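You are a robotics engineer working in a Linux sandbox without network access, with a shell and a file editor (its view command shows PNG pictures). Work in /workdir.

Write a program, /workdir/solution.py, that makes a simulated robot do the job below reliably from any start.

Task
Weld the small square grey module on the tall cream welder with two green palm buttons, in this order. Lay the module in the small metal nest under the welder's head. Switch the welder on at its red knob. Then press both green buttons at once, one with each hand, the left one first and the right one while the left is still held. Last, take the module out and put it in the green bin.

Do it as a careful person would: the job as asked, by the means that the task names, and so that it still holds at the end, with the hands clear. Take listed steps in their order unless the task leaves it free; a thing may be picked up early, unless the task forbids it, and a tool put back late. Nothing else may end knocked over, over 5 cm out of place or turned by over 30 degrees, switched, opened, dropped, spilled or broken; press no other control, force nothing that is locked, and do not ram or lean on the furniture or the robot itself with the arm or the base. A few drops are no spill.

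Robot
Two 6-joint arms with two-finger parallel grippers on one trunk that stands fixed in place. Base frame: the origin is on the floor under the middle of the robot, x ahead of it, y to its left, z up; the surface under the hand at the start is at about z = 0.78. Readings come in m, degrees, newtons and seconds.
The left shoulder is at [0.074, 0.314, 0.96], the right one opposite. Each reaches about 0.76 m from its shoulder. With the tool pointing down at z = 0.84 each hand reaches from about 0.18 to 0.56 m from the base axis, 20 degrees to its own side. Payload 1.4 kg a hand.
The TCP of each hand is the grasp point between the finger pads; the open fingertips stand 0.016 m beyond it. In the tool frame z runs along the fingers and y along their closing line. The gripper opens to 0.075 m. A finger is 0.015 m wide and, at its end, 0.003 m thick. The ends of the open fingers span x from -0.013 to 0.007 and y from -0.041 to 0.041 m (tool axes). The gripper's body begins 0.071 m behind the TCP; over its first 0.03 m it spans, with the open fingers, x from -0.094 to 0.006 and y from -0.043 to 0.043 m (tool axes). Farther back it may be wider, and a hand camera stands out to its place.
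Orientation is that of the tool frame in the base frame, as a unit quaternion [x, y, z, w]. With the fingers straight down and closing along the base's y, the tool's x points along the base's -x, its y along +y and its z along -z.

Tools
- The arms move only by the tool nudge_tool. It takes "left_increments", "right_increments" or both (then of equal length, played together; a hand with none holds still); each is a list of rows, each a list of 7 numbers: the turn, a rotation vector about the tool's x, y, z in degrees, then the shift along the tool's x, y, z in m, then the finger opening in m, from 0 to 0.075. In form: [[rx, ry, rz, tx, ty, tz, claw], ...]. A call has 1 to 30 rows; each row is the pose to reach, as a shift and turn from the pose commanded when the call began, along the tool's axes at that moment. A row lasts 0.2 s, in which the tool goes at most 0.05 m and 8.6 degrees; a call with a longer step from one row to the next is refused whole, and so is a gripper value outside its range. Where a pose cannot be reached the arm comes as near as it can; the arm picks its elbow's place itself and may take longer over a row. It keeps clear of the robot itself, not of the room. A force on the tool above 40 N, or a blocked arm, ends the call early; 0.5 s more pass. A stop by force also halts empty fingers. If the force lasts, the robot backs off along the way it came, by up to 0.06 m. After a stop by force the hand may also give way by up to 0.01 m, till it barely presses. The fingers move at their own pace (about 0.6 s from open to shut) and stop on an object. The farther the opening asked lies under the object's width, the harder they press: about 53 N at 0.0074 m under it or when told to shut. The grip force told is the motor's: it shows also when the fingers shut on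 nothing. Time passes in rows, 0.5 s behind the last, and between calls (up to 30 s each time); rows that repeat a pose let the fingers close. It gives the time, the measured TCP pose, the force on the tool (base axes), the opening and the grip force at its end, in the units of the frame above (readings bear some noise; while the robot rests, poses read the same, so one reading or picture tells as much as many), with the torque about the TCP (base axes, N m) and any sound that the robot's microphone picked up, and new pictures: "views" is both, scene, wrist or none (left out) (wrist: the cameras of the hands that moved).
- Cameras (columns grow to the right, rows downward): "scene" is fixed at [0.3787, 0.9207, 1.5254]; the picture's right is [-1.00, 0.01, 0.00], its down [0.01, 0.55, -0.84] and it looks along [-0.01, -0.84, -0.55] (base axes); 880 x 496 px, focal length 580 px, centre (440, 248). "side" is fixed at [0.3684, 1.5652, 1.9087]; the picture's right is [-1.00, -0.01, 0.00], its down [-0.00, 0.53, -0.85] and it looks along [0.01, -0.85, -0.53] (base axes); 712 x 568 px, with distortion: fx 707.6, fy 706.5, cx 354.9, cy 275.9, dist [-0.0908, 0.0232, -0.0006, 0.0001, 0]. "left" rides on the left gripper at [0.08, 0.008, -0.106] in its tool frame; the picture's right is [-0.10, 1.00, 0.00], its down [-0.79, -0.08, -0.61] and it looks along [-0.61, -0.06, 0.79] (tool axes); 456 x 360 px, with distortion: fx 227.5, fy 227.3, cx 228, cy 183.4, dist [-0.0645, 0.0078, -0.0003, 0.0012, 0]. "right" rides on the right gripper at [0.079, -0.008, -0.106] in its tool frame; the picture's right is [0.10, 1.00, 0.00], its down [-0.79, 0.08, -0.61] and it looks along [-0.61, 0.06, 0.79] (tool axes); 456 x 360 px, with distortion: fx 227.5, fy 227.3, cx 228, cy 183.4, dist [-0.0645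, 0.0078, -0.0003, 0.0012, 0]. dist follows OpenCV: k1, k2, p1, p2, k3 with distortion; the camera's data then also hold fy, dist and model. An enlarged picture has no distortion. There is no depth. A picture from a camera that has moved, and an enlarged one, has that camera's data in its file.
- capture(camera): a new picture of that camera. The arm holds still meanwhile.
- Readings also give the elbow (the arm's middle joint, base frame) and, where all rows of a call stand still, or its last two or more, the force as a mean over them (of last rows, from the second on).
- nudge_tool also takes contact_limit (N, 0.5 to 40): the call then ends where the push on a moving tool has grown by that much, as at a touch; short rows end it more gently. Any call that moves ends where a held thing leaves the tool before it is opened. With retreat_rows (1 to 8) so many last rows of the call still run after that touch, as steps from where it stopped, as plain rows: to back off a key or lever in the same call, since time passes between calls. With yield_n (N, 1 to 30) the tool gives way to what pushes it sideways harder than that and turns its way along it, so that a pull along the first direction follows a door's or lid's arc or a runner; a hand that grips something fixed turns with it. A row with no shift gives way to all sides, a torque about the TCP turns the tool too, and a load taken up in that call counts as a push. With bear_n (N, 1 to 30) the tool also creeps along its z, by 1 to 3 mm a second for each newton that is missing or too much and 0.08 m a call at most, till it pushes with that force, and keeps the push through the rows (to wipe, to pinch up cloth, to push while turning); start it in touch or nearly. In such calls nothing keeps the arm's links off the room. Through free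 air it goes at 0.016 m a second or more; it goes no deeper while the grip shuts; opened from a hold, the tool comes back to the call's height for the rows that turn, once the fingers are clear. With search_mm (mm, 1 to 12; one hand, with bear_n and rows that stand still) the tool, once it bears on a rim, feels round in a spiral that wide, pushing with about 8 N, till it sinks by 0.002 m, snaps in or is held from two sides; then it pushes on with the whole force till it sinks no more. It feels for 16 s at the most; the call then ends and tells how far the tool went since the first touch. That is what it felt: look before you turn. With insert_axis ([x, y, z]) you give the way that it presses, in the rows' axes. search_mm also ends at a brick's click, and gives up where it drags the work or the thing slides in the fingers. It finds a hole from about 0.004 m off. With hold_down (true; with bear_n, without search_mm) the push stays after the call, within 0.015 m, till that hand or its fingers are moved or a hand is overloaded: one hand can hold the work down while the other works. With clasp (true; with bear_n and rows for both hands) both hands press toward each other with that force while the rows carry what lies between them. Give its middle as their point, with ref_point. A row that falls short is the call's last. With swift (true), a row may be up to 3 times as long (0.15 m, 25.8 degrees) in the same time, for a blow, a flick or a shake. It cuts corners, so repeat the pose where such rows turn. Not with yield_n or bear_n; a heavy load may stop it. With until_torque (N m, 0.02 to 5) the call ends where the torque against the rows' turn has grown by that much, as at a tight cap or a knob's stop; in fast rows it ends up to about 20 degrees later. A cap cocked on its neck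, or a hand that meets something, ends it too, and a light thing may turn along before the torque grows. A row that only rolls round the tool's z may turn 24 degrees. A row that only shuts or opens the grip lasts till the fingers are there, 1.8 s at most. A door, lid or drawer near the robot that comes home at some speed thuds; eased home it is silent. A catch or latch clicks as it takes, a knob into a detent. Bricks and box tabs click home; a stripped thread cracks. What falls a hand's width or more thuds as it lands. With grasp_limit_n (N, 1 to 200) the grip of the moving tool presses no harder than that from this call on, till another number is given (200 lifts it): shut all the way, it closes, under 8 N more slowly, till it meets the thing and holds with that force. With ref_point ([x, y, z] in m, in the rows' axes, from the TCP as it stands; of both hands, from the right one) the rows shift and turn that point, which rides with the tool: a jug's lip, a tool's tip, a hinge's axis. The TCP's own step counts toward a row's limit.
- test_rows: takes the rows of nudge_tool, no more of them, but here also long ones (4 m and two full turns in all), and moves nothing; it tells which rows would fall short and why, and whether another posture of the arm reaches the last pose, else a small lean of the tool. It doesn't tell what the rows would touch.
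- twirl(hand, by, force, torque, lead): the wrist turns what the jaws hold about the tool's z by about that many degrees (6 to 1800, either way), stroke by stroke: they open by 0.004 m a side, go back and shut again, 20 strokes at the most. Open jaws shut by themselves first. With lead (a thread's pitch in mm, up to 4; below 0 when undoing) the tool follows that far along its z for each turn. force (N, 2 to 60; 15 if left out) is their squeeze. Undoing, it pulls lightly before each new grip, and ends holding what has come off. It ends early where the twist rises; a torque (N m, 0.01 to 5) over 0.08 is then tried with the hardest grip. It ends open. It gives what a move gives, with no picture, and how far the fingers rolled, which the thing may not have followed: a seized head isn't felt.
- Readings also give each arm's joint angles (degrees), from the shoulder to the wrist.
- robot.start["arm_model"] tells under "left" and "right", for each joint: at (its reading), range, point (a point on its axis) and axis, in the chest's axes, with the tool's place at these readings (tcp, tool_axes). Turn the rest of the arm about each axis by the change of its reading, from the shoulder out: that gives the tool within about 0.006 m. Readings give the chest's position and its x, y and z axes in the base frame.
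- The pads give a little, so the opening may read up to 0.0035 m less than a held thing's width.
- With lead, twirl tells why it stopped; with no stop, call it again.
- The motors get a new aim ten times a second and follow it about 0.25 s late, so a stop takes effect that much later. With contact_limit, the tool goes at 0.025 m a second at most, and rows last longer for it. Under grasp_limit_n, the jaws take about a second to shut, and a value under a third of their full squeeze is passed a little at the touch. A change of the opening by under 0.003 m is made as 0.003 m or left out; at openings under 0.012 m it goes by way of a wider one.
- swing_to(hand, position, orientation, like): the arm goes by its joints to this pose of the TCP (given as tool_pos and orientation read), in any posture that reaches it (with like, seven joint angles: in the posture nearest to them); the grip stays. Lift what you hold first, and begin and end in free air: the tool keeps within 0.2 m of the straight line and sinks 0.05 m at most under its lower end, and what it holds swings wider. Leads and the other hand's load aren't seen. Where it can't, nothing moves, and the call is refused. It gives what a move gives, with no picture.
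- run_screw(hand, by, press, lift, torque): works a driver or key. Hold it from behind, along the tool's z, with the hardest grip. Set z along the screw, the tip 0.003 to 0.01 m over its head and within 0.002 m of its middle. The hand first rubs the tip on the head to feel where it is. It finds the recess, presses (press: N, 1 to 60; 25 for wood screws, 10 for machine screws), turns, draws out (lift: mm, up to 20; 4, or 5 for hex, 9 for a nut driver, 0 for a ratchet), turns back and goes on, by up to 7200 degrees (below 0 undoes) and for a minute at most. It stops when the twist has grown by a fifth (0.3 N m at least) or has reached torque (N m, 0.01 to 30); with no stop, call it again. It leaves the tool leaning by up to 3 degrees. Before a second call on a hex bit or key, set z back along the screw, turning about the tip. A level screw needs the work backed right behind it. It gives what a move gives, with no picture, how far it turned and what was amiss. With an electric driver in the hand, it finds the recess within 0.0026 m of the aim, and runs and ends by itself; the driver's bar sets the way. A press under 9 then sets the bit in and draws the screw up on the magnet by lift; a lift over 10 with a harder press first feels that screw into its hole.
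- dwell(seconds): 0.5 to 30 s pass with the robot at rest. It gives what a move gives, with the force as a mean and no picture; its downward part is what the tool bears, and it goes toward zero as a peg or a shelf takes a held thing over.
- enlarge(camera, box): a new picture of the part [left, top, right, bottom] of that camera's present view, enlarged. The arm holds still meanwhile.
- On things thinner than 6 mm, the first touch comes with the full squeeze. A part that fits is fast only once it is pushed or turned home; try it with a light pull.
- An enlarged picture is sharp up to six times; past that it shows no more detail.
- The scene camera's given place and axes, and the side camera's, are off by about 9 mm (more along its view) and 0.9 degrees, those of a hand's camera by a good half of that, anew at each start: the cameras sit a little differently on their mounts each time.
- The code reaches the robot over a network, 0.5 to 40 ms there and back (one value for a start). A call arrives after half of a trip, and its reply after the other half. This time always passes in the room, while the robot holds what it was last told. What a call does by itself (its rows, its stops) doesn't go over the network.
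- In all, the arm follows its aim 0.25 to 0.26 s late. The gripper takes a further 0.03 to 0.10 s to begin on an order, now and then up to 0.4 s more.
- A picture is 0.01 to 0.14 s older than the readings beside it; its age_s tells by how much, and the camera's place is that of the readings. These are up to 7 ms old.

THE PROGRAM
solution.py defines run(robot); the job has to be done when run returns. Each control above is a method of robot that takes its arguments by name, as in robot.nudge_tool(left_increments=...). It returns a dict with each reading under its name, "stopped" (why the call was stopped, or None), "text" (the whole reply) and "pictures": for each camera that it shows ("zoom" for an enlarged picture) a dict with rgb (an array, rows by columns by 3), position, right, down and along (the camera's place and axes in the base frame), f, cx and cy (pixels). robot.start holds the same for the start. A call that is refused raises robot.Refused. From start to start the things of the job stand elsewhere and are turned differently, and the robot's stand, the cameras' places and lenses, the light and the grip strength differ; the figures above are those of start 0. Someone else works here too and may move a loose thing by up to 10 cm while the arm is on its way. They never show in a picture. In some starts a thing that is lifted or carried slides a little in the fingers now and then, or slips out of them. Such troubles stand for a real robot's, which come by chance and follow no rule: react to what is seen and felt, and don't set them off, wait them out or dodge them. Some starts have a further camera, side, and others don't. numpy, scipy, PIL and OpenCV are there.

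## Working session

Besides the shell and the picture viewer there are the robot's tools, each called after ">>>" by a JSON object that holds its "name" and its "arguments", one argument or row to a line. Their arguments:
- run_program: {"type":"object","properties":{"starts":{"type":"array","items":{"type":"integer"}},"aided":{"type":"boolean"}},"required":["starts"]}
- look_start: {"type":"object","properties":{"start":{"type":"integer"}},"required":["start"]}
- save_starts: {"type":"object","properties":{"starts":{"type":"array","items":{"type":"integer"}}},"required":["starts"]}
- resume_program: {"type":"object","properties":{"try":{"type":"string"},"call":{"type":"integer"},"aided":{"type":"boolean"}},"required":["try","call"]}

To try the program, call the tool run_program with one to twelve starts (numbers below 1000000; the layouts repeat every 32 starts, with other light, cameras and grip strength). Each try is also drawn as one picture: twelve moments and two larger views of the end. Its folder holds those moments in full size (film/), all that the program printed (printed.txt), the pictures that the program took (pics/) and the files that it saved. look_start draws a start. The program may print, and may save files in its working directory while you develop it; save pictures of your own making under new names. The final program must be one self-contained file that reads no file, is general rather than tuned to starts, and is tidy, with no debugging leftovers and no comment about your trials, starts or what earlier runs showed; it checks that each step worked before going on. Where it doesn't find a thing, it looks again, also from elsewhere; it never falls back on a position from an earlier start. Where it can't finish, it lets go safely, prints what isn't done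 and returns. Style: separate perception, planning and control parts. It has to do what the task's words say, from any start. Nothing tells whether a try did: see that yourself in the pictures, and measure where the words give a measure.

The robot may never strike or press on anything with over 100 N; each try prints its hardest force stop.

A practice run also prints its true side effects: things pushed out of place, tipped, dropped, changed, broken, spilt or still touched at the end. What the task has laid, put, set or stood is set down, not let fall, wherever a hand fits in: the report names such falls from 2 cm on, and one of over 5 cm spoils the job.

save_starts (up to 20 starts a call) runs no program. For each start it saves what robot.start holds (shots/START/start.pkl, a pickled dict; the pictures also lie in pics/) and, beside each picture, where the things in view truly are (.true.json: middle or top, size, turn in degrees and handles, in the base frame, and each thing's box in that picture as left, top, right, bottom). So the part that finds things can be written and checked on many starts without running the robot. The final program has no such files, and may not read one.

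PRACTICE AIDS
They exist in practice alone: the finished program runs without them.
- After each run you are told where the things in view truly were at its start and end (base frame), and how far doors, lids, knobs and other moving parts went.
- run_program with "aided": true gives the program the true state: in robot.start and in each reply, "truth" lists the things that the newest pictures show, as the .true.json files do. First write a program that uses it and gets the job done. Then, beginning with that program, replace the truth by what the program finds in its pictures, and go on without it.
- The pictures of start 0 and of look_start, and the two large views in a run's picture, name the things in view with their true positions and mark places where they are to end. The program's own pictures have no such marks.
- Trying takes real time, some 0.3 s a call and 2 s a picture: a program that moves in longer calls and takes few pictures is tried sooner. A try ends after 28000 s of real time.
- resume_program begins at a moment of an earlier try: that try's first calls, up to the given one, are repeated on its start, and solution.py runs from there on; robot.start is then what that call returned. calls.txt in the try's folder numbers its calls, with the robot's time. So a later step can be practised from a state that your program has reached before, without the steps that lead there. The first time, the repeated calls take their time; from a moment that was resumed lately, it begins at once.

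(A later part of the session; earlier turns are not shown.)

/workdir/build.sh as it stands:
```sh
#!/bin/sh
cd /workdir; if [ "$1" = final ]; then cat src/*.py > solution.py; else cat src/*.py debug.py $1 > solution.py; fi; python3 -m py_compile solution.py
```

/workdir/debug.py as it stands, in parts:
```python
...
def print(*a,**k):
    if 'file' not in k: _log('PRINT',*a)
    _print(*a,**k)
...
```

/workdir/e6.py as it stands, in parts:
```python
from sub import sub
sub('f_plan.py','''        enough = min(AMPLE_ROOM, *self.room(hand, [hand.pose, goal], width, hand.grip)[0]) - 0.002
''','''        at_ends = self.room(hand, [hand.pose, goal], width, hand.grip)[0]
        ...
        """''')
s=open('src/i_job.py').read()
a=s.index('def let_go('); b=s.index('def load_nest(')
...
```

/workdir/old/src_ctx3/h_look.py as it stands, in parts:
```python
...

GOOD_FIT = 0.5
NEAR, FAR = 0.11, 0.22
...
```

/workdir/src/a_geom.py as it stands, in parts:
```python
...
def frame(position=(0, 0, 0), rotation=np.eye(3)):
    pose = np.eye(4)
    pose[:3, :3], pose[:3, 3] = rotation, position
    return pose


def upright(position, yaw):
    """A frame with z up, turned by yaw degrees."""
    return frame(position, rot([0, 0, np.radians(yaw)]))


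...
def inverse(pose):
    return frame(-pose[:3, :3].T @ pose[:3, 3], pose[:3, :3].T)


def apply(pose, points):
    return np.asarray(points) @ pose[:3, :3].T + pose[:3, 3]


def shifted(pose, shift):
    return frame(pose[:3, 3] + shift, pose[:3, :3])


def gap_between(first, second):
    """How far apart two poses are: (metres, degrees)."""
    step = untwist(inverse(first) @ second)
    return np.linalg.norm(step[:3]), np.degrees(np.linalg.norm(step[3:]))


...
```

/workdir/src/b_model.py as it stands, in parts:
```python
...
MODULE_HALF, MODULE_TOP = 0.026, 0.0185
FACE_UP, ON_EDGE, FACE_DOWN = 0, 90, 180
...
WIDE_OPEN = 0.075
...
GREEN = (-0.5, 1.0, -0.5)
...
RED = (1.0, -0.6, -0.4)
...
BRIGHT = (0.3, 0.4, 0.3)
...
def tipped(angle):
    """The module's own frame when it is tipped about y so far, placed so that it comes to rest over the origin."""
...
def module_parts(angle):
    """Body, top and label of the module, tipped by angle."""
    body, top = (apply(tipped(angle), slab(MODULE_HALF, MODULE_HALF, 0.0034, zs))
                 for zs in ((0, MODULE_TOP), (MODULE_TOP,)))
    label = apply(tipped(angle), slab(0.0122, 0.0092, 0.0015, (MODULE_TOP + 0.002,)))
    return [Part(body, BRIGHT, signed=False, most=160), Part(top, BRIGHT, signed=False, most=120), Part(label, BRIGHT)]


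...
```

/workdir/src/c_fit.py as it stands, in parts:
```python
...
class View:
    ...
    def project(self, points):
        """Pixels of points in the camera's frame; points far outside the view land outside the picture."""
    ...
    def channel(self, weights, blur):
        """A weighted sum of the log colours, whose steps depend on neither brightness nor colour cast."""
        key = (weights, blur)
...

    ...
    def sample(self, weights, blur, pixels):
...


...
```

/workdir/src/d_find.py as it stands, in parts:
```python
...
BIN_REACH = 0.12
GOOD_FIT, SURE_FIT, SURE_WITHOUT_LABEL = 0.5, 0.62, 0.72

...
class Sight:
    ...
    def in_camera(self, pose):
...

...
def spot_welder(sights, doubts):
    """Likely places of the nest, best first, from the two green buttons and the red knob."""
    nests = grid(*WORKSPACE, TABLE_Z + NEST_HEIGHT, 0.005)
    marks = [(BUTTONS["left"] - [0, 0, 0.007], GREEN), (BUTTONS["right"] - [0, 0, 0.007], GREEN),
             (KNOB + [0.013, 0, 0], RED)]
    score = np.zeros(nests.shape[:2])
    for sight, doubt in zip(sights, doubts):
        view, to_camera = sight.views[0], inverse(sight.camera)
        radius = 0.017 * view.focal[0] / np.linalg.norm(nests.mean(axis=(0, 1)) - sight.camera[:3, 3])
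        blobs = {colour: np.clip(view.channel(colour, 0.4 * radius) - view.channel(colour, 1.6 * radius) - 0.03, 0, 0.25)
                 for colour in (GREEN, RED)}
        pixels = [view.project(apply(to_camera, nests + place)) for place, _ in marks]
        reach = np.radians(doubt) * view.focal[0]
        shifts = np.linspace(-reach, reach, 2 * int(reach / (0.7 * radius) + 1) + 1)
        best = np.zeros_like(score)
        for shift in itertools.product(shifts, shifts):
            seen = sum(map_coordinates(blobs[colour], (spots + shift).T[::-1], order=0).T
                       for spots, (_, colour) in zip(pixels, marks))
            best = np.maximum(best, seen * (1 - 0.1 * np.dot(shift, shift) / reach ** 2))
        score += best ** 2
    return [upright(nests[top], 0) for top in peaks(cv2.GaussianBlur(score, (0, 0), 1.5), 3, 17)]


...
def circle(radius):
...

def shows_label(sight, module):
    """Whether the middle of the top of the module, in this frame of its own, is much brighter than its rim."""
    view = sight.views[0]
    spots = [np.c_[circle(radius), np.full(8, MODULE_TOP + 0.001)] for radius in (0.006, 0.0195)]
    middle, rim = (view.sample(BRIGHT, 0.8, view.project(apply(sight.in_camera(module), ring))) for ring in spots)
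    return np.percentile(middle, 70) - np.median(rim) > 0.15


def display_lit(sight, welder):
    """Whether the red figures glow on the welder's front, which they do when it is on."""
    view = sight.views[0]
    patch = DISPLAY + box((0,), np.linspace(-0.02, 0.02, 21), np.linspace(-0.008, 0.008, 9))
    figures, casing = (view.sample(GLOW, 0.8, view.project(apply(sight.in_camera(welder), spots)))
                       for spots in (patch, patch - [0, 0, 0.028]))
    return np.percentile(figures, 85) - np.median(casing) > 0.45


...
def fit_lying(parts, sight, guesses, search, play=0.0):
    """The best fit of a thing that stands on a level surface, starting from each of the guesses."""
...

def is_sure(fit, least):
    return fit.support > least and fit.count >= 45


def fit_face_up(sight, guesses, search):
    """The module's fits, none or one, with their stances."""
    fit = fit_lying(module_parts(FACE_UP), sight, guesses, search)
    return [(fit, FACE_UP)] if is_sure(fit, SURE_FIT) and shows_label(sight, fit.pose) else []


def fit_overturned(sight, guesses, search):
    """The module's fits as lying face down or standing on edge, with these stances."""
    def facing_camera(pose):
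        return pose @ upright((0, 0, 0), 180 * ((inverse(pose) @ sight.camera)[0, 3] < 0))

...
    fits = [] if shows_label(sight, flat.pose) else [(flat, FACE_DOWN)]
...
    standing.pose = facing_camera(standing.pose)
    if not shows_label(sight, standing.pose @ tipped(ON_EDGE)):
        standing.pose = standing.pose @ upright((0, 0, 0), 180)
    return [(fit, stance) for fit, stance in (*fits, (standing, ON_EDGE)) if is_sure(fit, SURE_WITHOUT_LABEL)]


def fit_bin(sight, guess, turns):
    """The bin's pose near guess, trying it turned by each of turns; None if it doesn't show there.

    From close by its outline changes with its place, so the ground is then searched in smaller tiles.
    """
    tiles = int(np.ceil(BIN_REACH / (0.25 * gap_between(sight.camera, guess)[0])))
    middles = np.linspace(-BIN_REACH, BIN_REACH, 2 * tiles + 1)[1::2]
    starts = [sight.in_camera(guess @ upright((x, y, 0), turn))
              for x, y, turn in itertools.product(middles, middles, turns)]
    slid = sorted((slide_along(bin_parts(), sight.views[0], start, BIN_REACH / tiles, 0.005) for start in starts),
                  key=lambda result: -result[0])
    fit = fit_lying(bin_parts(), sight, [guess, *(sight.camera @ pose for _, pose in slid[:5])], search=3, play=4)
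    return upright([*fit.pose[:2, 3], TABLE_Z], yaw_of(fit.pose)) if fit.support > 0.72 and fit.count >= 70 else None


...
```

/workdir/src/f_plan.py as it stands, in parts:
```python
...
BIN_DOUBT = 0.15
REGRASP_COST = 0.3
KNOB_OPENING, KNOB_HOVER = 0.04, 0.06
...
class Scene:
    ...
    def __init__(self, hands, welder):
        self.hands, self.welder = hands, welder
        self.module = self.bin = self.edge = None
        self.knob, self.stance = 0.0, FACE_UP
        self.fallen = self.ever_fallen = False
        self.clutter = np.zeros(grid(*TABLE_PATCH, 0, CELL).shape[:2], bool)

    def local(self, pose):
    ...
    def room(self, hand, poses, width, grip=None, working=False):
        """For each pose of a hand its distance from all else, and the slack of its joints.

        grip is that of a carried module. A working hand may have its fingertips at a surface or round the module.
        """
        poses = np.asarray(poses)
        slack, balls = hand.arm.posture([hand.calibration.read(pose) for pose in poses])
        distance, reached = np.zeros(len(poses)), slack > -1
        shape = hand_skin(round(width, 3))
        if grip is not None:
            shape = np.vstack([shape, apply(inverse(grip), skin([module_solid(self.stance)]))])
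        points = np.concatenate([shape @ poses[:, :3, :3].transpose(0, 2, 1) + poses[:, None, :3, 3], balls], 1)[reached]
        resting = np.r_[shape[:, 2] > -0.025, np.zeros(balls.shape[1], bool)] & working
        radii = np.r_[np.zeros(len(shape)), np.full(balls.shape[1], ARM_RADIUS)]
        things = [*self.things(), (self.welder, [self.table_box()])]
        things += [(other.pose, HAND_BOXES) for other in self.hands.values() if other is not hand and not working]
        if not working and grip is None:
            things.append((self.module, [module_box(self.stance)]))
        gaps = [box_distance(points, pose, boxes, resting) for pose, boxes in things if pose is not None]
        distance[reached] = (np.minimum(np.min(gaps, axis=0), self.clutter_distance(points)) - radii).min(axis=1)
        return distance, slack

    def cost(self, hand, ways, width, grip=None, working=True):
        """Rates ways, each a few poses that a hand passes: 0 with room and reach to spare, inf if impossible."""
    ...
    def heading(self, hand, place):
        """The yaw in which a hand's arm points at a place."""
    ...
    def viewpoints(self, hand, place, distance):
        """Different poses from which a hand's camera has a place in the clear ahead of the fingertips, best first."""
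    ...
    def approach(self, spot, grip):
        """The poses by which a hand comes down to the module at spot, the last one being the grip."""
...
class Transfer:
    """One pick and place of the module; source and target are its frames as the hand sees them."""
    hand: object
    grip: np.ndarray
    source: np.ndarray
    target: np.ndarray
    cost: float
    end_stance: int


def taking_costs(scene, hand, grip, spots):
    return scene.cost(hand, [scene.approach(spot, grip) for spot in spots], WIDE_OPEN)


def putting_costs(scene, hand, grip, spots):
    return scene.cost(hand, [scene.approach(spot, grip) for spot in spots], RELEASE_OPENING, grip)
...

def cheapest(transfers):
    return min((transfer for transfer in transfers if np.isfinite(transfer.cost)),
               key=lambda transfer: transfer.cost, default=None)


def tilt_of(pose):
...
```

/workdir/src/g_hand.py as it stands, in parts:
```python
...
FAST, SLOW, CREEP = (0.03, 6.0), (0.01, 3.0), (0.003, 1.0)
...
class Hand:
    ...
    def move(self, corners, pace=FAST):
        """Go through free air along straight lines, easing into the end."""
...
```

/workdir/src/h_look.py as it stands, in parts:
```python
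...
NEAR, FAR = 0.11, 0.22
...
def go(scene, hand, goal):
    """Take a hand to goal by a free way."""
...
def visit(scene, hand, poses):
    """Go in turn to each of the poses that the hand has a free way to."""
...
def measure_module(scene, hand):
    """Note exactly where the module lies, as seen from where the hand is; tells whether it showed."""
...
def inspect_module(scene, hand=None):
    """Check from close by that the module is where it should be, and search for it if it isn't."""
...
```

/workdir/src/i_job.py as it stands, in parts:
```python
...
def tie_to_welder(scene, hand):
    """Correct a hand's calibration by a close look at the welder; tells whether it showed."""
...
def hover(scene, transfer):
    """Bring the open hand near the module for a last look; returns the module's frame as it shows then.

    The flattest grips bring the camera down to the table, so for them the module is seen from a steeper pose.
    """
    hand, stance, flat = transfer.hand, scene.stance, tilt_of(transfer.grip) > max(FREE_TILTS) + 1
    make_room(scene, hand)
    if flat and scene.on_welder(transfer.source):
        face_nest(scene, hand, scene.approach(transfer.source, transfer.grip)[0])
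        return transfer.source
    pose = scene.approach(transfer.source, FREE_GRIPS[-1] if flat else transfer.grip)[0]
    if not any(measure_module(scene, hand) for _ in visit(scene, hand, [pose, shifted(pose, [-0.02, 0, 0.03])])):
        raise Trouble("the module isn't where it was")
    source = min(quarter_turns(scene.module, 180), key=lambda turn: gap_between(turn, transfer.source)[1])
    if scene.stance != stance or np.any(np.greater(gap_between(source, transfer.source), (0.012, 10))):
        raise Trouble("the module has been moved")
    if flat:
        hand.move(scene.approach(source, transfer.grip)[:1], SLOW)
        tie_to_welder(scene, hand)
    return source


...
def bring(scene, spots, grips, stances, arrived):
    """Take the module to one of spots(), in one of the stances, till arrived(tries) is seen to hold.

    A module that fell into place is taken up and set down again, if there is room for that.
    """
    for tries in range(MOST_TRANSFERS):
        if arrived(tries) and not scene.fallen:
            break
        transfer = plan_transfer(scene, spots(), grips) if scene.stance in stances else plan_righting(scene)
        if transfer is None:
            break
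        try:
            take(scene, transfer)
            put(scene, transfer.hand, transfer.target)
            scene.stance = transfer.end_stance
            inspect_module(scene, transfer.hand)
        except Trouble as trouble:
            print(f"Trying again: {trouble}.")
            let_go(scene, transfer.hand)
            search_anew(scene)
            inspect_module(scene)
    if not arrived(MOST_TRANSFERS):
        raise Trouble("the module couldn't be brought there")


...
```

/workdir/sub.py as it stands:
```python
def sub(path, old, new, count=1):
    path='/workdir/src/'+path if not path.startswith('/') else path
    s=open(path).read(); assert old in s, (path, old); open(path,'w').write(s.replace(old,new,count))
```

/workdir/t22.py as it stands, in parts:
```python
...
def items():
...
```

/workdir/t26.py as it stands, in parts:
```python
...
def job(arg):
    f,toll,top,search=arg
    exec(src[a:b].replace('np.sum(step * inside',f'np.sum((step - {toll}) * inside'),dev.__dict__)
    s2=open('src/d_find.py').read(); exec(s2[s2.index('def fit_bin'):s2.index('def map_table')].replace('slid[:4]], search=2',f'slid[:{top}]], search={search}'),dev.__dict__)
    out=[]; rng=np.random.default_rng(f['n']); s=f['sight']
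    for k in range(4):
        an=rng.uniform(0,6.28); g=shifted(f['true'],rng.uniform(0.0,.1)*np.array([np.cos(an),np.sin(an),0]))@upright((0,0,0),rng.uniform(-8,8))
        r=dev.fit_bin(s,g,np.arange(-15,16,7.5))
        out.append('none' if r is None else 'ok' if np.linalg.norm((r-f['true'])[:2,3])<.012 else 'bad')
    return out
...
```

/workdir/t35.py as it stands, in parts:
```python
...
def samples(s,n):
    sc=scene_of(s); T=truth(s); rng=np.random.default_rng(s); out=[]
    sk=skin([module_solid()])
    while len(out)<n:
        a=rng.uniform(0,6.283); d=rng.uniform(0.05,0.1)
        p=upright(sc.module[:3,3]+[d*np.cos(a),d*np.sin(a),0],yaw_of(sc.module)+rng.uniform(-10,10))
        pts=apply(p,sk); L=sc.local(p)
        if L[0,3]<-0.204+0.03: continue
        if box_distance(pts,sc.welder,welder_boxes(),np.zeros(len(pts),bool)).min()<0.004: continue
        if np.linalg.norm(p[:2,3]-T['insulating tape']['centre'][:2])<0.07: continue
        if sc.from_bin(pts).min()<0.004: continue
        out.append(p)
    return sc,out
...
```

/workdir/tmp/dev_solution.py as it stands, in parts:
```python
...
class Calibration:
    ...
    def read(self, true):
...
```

View /workdir/tmp/o.jpg

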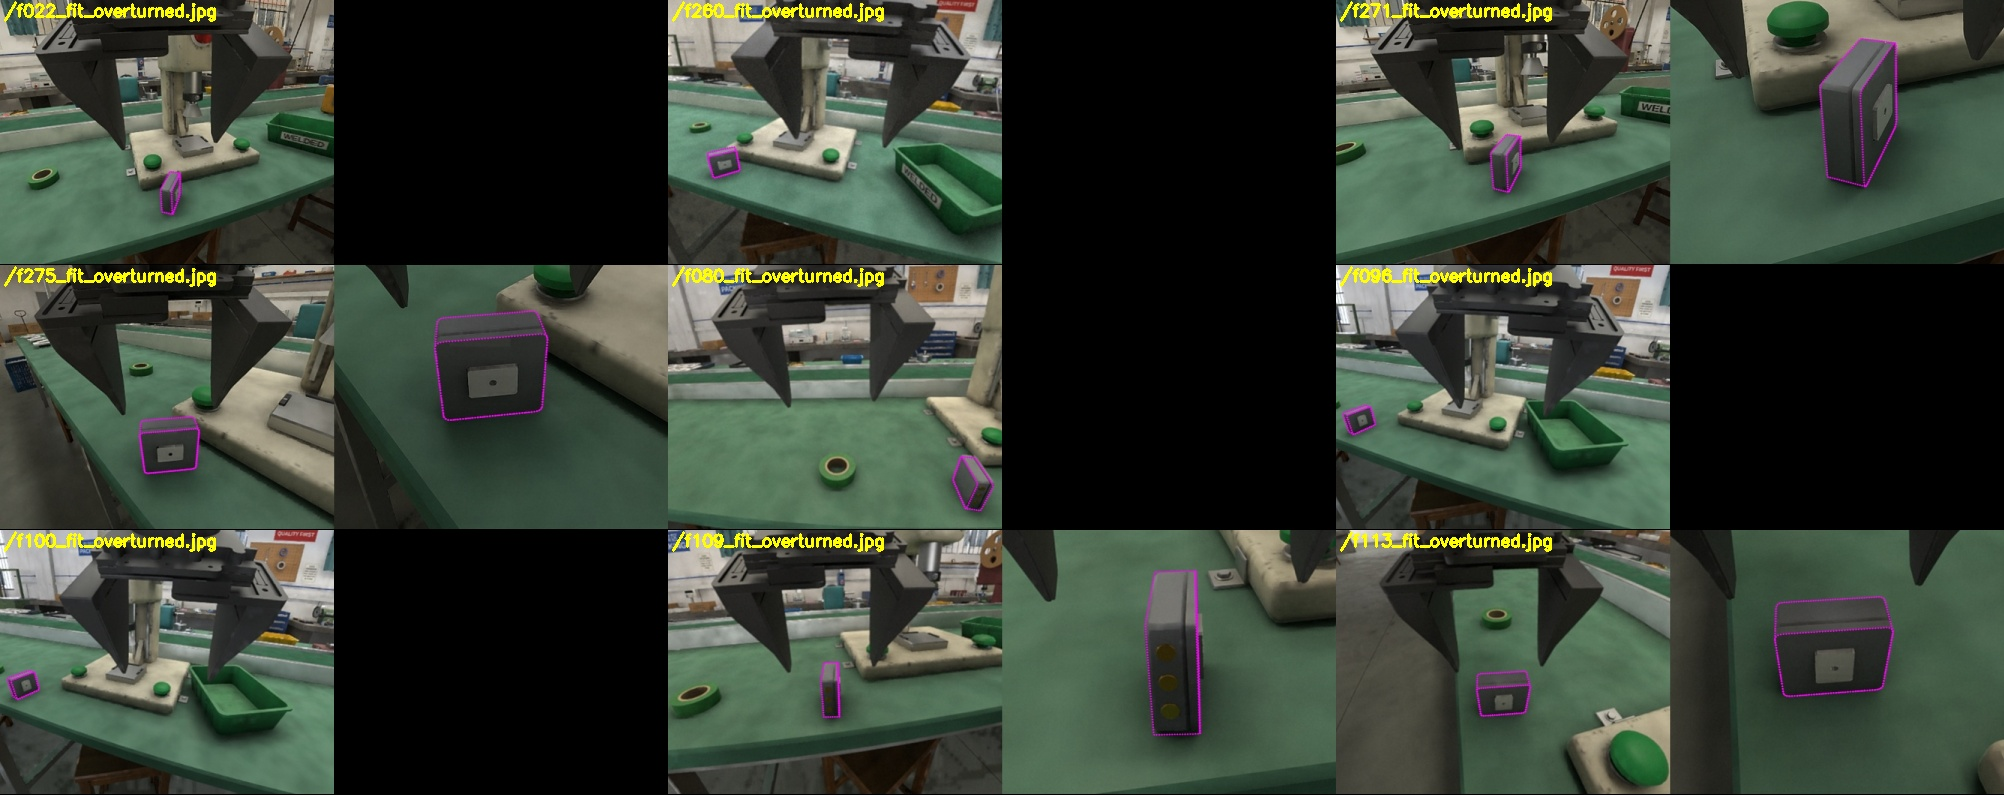

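```bash
cd /workdir && python3 - <<'E'
from sub import sub
s=open('src/d_find.py').read()
a=s.index('def shows_label('); b=s.index('def display_lit(')
s=s[:a]+'''def on_top(sight, module, colour, radius):
    """A colour mix at eight points round the middle of the module's top, given the module's own frame."""
    ring = np.c_[circle(radius), np.full(8, MODULE_TOP + 0.001)]
    return sight.views[0].sample(colour, 0.8, sight.views[0].project(apply(sight.in_camera(module), ring)))


def shows_label(sight, module):
    middle, rim = (on_top(sight, module, BRIGHT, radius) for radius in (0.006, 0.0195))
    return np.percentile(middle, 70) - np.median(rim) > 0.15


'''+s[b:]
a=s.index('def is_sure('); b=s.index('def fit_bin(')
s=s[:a]+'''def fit_face_up(sight, guesses, search):
    """The module's fits, none or one, with their stances."""
    fit = fit_lying(module_parts(FACE_UP), sight, guesses, search)
    return [(fit, FACE_UP)] if fit.support > 0.62 and fit.count >= 45 and shows_label(sight, fit.pose) else []


def fit_overturned(sight, guesses, search):
    """The module's fits as lying face down or standing on edge, with these stances."""
    def facing_camera(pose):
        return pose @ upright((0, 0, 0), 180 * ((inverse(pose) @ sight.camera)[0, 3] < 0))

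    def convinces(fit, own_frame):
        return fit.support > 0.7 and fit.count >= 70 and np.median(on_top(sight, own_frame, GREEN, 0.0195)) < 0.2

    flat = fit_lying(module_parts(FACE_UP)[:2], sight, guesses, max(search, 4))
    fits = [(flat, FACE_DOWN)] if convinces(flat, flat.pose) and not shows_label(sight, flat.pose) else []
    standing = fit_lying(module_parts(ON_EDGE)[:2], sight, map(facing_camera, guesses), max(search, 4))
    facing = facing_camera(standing.pose)
    if convinces(standing, facing @ tipped(ON_EDGE)):
        standing.pose = facing @ upright((0, 0, 0), 0 if shows_label(sight, facing @ tipped(ON_EDGE)) else 180)
        fits.append((standing, ON_EDGE))
    return fits


'''+s[b:]
s=s.replace('GOOD_FIT, SURE_FIT, SURE_WITHOUT_LABEL = 0.5, 0.62, 0.72','GOOD_FIT = 0.5')
open('src/d_find.py','w').write(s)

sub('f_plan.py','''        self.fallen = self.ever_fallen = False
''','''        self.fallen = self.ever_fallen = False
        self.failures = []
''')
sub('f_plan.py','''def taking_costs(scene, hand, grip, spots):
    return scene.cost(hand, [scene.approach(spot, grip) for spot in spots], WIDE_OPEN)
''','''def taking_costs(scene, hand, grip, spots):
    """Of two hands that can both take the module, the one that needn't reach across is preferred."""
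    across = 0.002 * np.abs([scene.heading(hand, spot[:3, 3]) for spot in spots])
    return across + scene.cost(hand, [scene.approach(spot, grip) for spot in spots], WIDE_OPEN)
''')
sub('f_plan.py','''def cheapest(transfers):
    return min((transfer for transfer in transfers if np.isfinite(transfer.cost)),
               key=lambda transfer: transfer.cost, default=None)
''','''def cheapest(scene, transfers):
    """The best of the transfers, counting against each how often its like has just failed; None if none can be made."""
    return min((transfer for transfer in transfers if np.isfinite(transfer.cost)), default=None,
               key=lambda transfer: transfer.cost + FAILURE_COST * scene.failures.count(transfer.kind()))
''')
sub('f_plan.py','''    end_stance: int
''','''    end_stance: int

    def kind(self):
        return self.hand.side, round(tilt_of(self.grip))
''')
sub('f_plan.py','REGRASP_COST = 0.3','REGRASP_COST, FAILURE_COST = 0.3, 0.4')
s=open('src/f_plan.py').read().replace('cheapest(transfers)','cheapest(scene, transfers)'); open('src/f_plan.py','w').write(s)
sub('i_job.py','''            scene.stance = transfer.end_stance
            inspect_module(scene, transfer.hand)
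        except Trouble as trouble:
            print(f"Trying again: {trouble}.")
''','''            scene.stance, scene.failures = transfer.end_stance, []
            inspect_module(scene, transfer.hand)
        except Trouble as trouble:
            print(f"Trying again: {trouble}.")
            scene.failures.append(transfer.kind())
''')
sub('i_job.py','''    if not any(measure_module(scene, hand) for _ in visit(scene, hand, [pose, shifted(pose, [-0.02, 0, 0.03])])):
''','''    poses = [pose, shifted(pose, [-0.02, 0, 0.03]), *scene.viewpoints(hand, transfer.source[:3, 3], NEAR)[:1]]
    if not any(measure_module(scene, hand) for _ in visit(scene, hand, poses)):
''')
sub('i_job.py','''    if flat:
        hand.move(scene.approach(source, transfer.grip)[:1], SLOW)
        tie_to_welder(scene, hand)
''','''    if gap_between(hand.pose, pose)[0] > 0.05:
        go(scene, hand, scene.approach(source, transfer.grip)[0])
    elif flat:
        hand.move(scene.approach(source, transfer.grip)[:1], SLOW)
    if flat:
        tie_to_welder(scene, hand)
''')
E
sed -i 's/module_solid()/module_solid(0)/' t35.py t36.py; python3 t39.py | cut -c1-80 | head -11; python3 t3.py $(seq 0 31) | cut -c1-220
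```

```text
032_start3 stance 180 err [-0.1495  0.649 ] -0.5 true tilt 180 4 3.6
032_start3 stance 180 err [-0.9471 -1.3059] 0.5 true tilt 180 3 2.8
032_start3 stance 180 err [0.8024 0.8375] -0.8 true tilt 180 5 4.0
032_start3 stance 180 err [-0.9597  0.2917] -0.4 true tilt 180 5 6.0
032_start3 stance 180 err [ 0.0248 -3.4903] 0.9 true tilt 180 6 7.2
032_start25 stance 180 err [1.397 0.108] -0.7 true tilt 180 7 4.9
032_start25 stance 180 err [ 1.5457 -4.1085] 0.8 true tilt 180 3 2.6
032_start25 stance 180 err [1.0273 0.6385] -0.5 true tilt 180 6 4.3
032_start25 stance 180 err [0.2307 0.1664] 0.3 true tilt 180 6 4.8
032_start25 stance 180 err [13.6458  6.3032] -0.1 true tilt 180 4 4.0
032_start5 stance 0 err [0.1583 0.1766] -0.5 true tilt 0 3 1.1
0 l25 y-75->(-0.13,0.12,-0) c3.2 d45/24 | l67 y-0->(0.00,0.00,-0) c2.2 d27/9 | l67 y-0->(-0.13,-0.04,-0) c3.6 d10/24 | r25 y-0->(-0.09,-0.27,25) c0.9 d31/21 11
1 l67 y-16->(0.00,0.00,-0) c2.5 d27/9 | l67 y-0->(-0.13,-0.08,-0) c3.6 d10/24 | r25 y-0->(-0.09,-0.30,-10) c1.1 d35/16 9
2 l25 y-54->(-0.13,0.16,-0) c3.3 d34/24 | l67 y-0->(0.00,0.00,-0) c2.3 d27/9 | l67 y-0->(-0.13,0.00,-0) c3.6 d10/24 | r31 y-0->(-0.06,-0.27,42) c1.0 d36/22 11
3 l67 y-8->(0.00,0.00,-0) c2.4 d16/9 | l67 y-0->(-0.13,-0.04,-0) c3.6 d10/24 | r25 y-0->(-0.05,-0.28,37) c0.9 d28/22 9
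4 l52 y-41->(-0.13,0.08,-0) c6.2 d3/24 | l67 y-0->(0.00,0.00,-0) c2.2 d27/9 | l67 y-0->(-0.13,0.00,-0) c3.5 d10/24 | r31 y-0->(-0.10,-0.25,-0) c1.0 d36/22 12
5 l67 y10->(0.00,0.00,-0) c2.3 d27/9 | r67 y-0->(-0.13,-0.08,-0) c3.6 d10/24 | r25 y-0->(-0.08,-0.32,-2) c0.9 d35/21 11
6 l67 y-28->(0.00,0.00,-0) c2.2 d27/9 | l67 y-0->(-0.13,-0.12,15) c3.7 d10/18 | r25 y15->(-0.11,-0.31,-43) c0.8 d27/19 10
7 l67 y-41->(0.00,0.00,-0) c2.3 d16/9 | l67 y-0->(-0.13,-0.08,15) c3.6 d10/18 | r31 y15->(-0.08,-0.33,-40) c1.0 d25/22 10
8 l25 y14->(-0.13,0.12,-0) c3.3 d37/24 | l67 y-0->(0.00,0.00,-0) c2.2 d27/9 | l67 y-0->(-0.13,-0.16,-0) c5.3 d10/24 | r52 y-0->(0.09,-0.30,-0) c2.6 d35/8 7
9 l40 y36->(-0.13,0.12,-0) c3.4 d29/24 | l67 y-0->(0.00,0.00,-0) c2.3 d27/9 | l67 y-0->(-0.13,-0.08,-0) c3.6 d10/24 | r44 y-0->(0.01,-0.27,29) c1.1 d38/23 9
10 l40 y1->(-0.13,0.12,-0) c3.5 d39/24 | l67 y-0->(0.00,0.00,-0) c2.3 d27/9 | l67 y-0->(-0.13,0.04,-0) c3.6 d10/24 | r36 y-0->(-0.08,-0.23,38) c1.1 d37/19 10
11 l67 y-38->(0.00,0.00,-0) c2.2 d20/9 | l67 y-0->(-0.13,-0.20,-0) c3.6 d10/27 | r25 y-0->(-0.04,-0.39,-35) c0.8 d37/19 9
12 l36 y-4->(-0.13,0.08,-0) c3.3 d22/24 | l67 y-0->(0.00,0.00,-0) c2.2 d27/9 | l67 y-0->(-0.13,-0.08,-0) c3.8 d10/24 | r31 y-0->(-0.05,-0.30,-19) c1.2 d36/14 9
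13 l67 y-50->(0.00,0.00,-0) c2.5 d27/9 | l67 y-0->(-0.13,-0.12,-0) c3.7 d10/24 | r25 y-0->(-0.07,-0.32,10) c1.0 d35/16 9
14 l25 y4->(-0.13,0.12,-0) c3.3 d45/24 | l67 y-0->(0.00,0.00,-0) c2.2 d27/9 | l67 y-0->(-0.13,-0.16,-0) c5.5 d10/24 | r52 y-0->(0.10,-0.30,-0) c2.9 d35/8 6
15 l67 y-37->(0.00,0.00,-0) c2.5 d27/9 | l67 y-0->(-0.13,0.00,-0) c3.6 d10/24 | r25 y-0->(-0.09,-0.23,19) c0.9 d28/21 10
16 l25 y49->(-0.13,0.16,-0) c3.4 d36/24 | l67 y-0->(0.00,0.00,-0) c2.3 d27/9 | r67 y-0->(-0.13,-0.04,-0) c3.5 d10/24 | r31 y-0->(0.01,-0.26,10) c1.0 d36/21 10
17 r67 y-6->(0.00,0.00,-0) c2.2 d27/9 | l67 y-0->(-0.13,-0.24,-15) c4.1 d10/27 | r36 y-15->(-0.04,-0.53,-44) c1.2 d42/16 10
18 l40 y-0->(-0.13,0.12,-0) c3.6 d39/24 | l67 y-0->(0.00,0.00,-0) c2.3 d27/9 | l67 y-0->(-0.13,-0.08,-0) c3.9 d10/24 | r36 y-0->(-0.04,-0.29,29) c1.4 d37/13 10
19 l67 y-33->(0.00,0.00,-0) c2.5 d27/9 | l67 y-0->(-0.13,-0.08,-0) c3.5 d10/24 | r25 y-0->(-0.06,-0.31,-44) c0.9 d35/19 11
20 l25 y25->(-0.13,0.12,-0) c3.2 d45/24 | l67 y-0->(0.00,0.00,-0) c2.2 d27/9 | l67 y-0->(-0.13,-0.08,-0) c4.0 d10/24 | r40 y-0->(-0.02,-0.30,-10) c1.5 d37/13 9
21 l67 y43->(0.00,0.00,-0) c2.3 d21/9 | l67 y-0->(-0.13,-0.16,-0) c3.5 d10/24 | r25 y-0->(-0.05,-0.37,-47) c0.9 d35/29 11
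22 l25 y4->(-0.13,0.12,-0) c3.4 d45/24 | l67 y-0->(0.00,0.00,-0) c2.3 d27/9 | l67 y-0->(-0.13,-0.08,-0) c3.4 d10/24 | r25 y-0->(-0.05,-0.28,32) c0.8 d35/21 13
23 l67 y-1->(0.00,0.00,-0) c2.2 d27/9 | l67 y-0->(-0.13,-0.24,-0) c3.8 d10/27 | r25 y-0->(-0.06,-0.52,-47) c1.0 d45/21 11
24 l25 y-71->(-0.13,0.12,-0) c3.2 d40/24 | l67 y-0->(0.00,0.00,-0) c2.3 d27/9 | l67 y-0->(-0.13,-0.08,-0) c3.6 d10/24 | r25 y-0->(-0.04,-0.29,25) c1.1 d35/16 10
25 l67 y33->(0.00,0.00,-0) c2.5 d27/9 | l67 y-0->(-0.13,-0.08,-0) c3.4 d10/24 | r25 y-0->(-0.04,-0.28,-41) c0.9 d35/29 11
26 l25 y74->(-0.13,0.12,-0) c3.3 d22/24 | l67 y-0->(0.00,0.00,-0) c2.3 d27/9 | l67 y-0->(-0.13,-0.20,-0) c3.6 d10/27 | r25 y-0->(-0.02,-0.42,-39) c0.9 d37/19 11
27 l67 y-6->(0.00,0.00,-0) c2.3 d28/9 | r67 y-0->(-0.13,-0.24,-0) c3.7 d10/27 | r31 y-0->(-0.08,-0.45,23) c0.8 d44/22 10
28 l67 y39->(0.00,0.00,-0) c2.3 d27/9 | l67 y-0->(-0.13,-0.24,-0) c3.8 d10/27 | r25 y-0->(-0.06,-0.52,-47) c1.0 d45/29 12
29 l52 y-31->(-0.13,0.08,-0) c5.0 d7/24 | l67 y-0->(0.00,0.00,-0) c2.2 d27/9 | l67 y-0->(-0.13,-0.08,-0) c3.5 d10/24 | r31 y-0->(-0.05,-0.30,15) c0.9 d36/21 11
30 l31 y8->(-0.13,0.12,-0) c3.4 d44/24 | l67 y-0->(0.00,0.00,-0) c2.3 d27/9 | l67 y-0->(-0.13,-0.04,-0) c3.7 d10/24 | r40 y-0->(-0.03,-0.30,38) c1.2 d37/17 10
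31 l25 y68->(-0.13,0.12,-0) c3.3 d32/24 | l67 y-0->(0.00,0.00,-0) c2.2 d27/9 | l67 y-0->(-0.13,-0.12,-0) c3.7 d10/24 | r25 y-0->(-0.10,-0.34,-1) c1.1 d35/16 12
```

```bash
cd /workdir && rm -rf old/src_035 && cp -r src old/src_035 && ./build.sh final && awk 'length>120{print FILENAME": "FNR": "length}' src/*.py; wc -l solution.py
```

```text
src/d_find.py: 75: 121
src/f_plan.py: 98: 121
1974 solution.py
```

```bash
cd /workdir && python3 - <<'E'
from sub import sub
sub('d_find.py','''        blobs = {colour: np.clip(view.channel(colour, 0.4 * radius) - view.channel(colour, 1.6 * radius) - 0.03, 0, 0.25)
                 for colour in (GREEN, RED)}
''','''        blobs = {colour: view.channel(colour, 0.4 * radius) - view.channel(colour, 1.6 * radius)
                 for colour in (GREEN, RED)}
        blobs = {colour: np.clip(contrast - 0.03, 0, 0.25) for colour, contrast in blobs.items()}
''')
sub('f_plan.py','''        points = np.concatenate([shape @ poses[:, :3, :3].transpose(0, 2, 1) + poses[:, None, :3, 3], balls], 1)[reached]
''','''        placed = shape @ poses[:, :3, :3].transpose(0, 2, 1) + poses[:, None, :3, 3]
        points = np.concatenate([placed, balls], axis=1)[reached]
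''')
E
./build.sh
```

```text
(no output)
```

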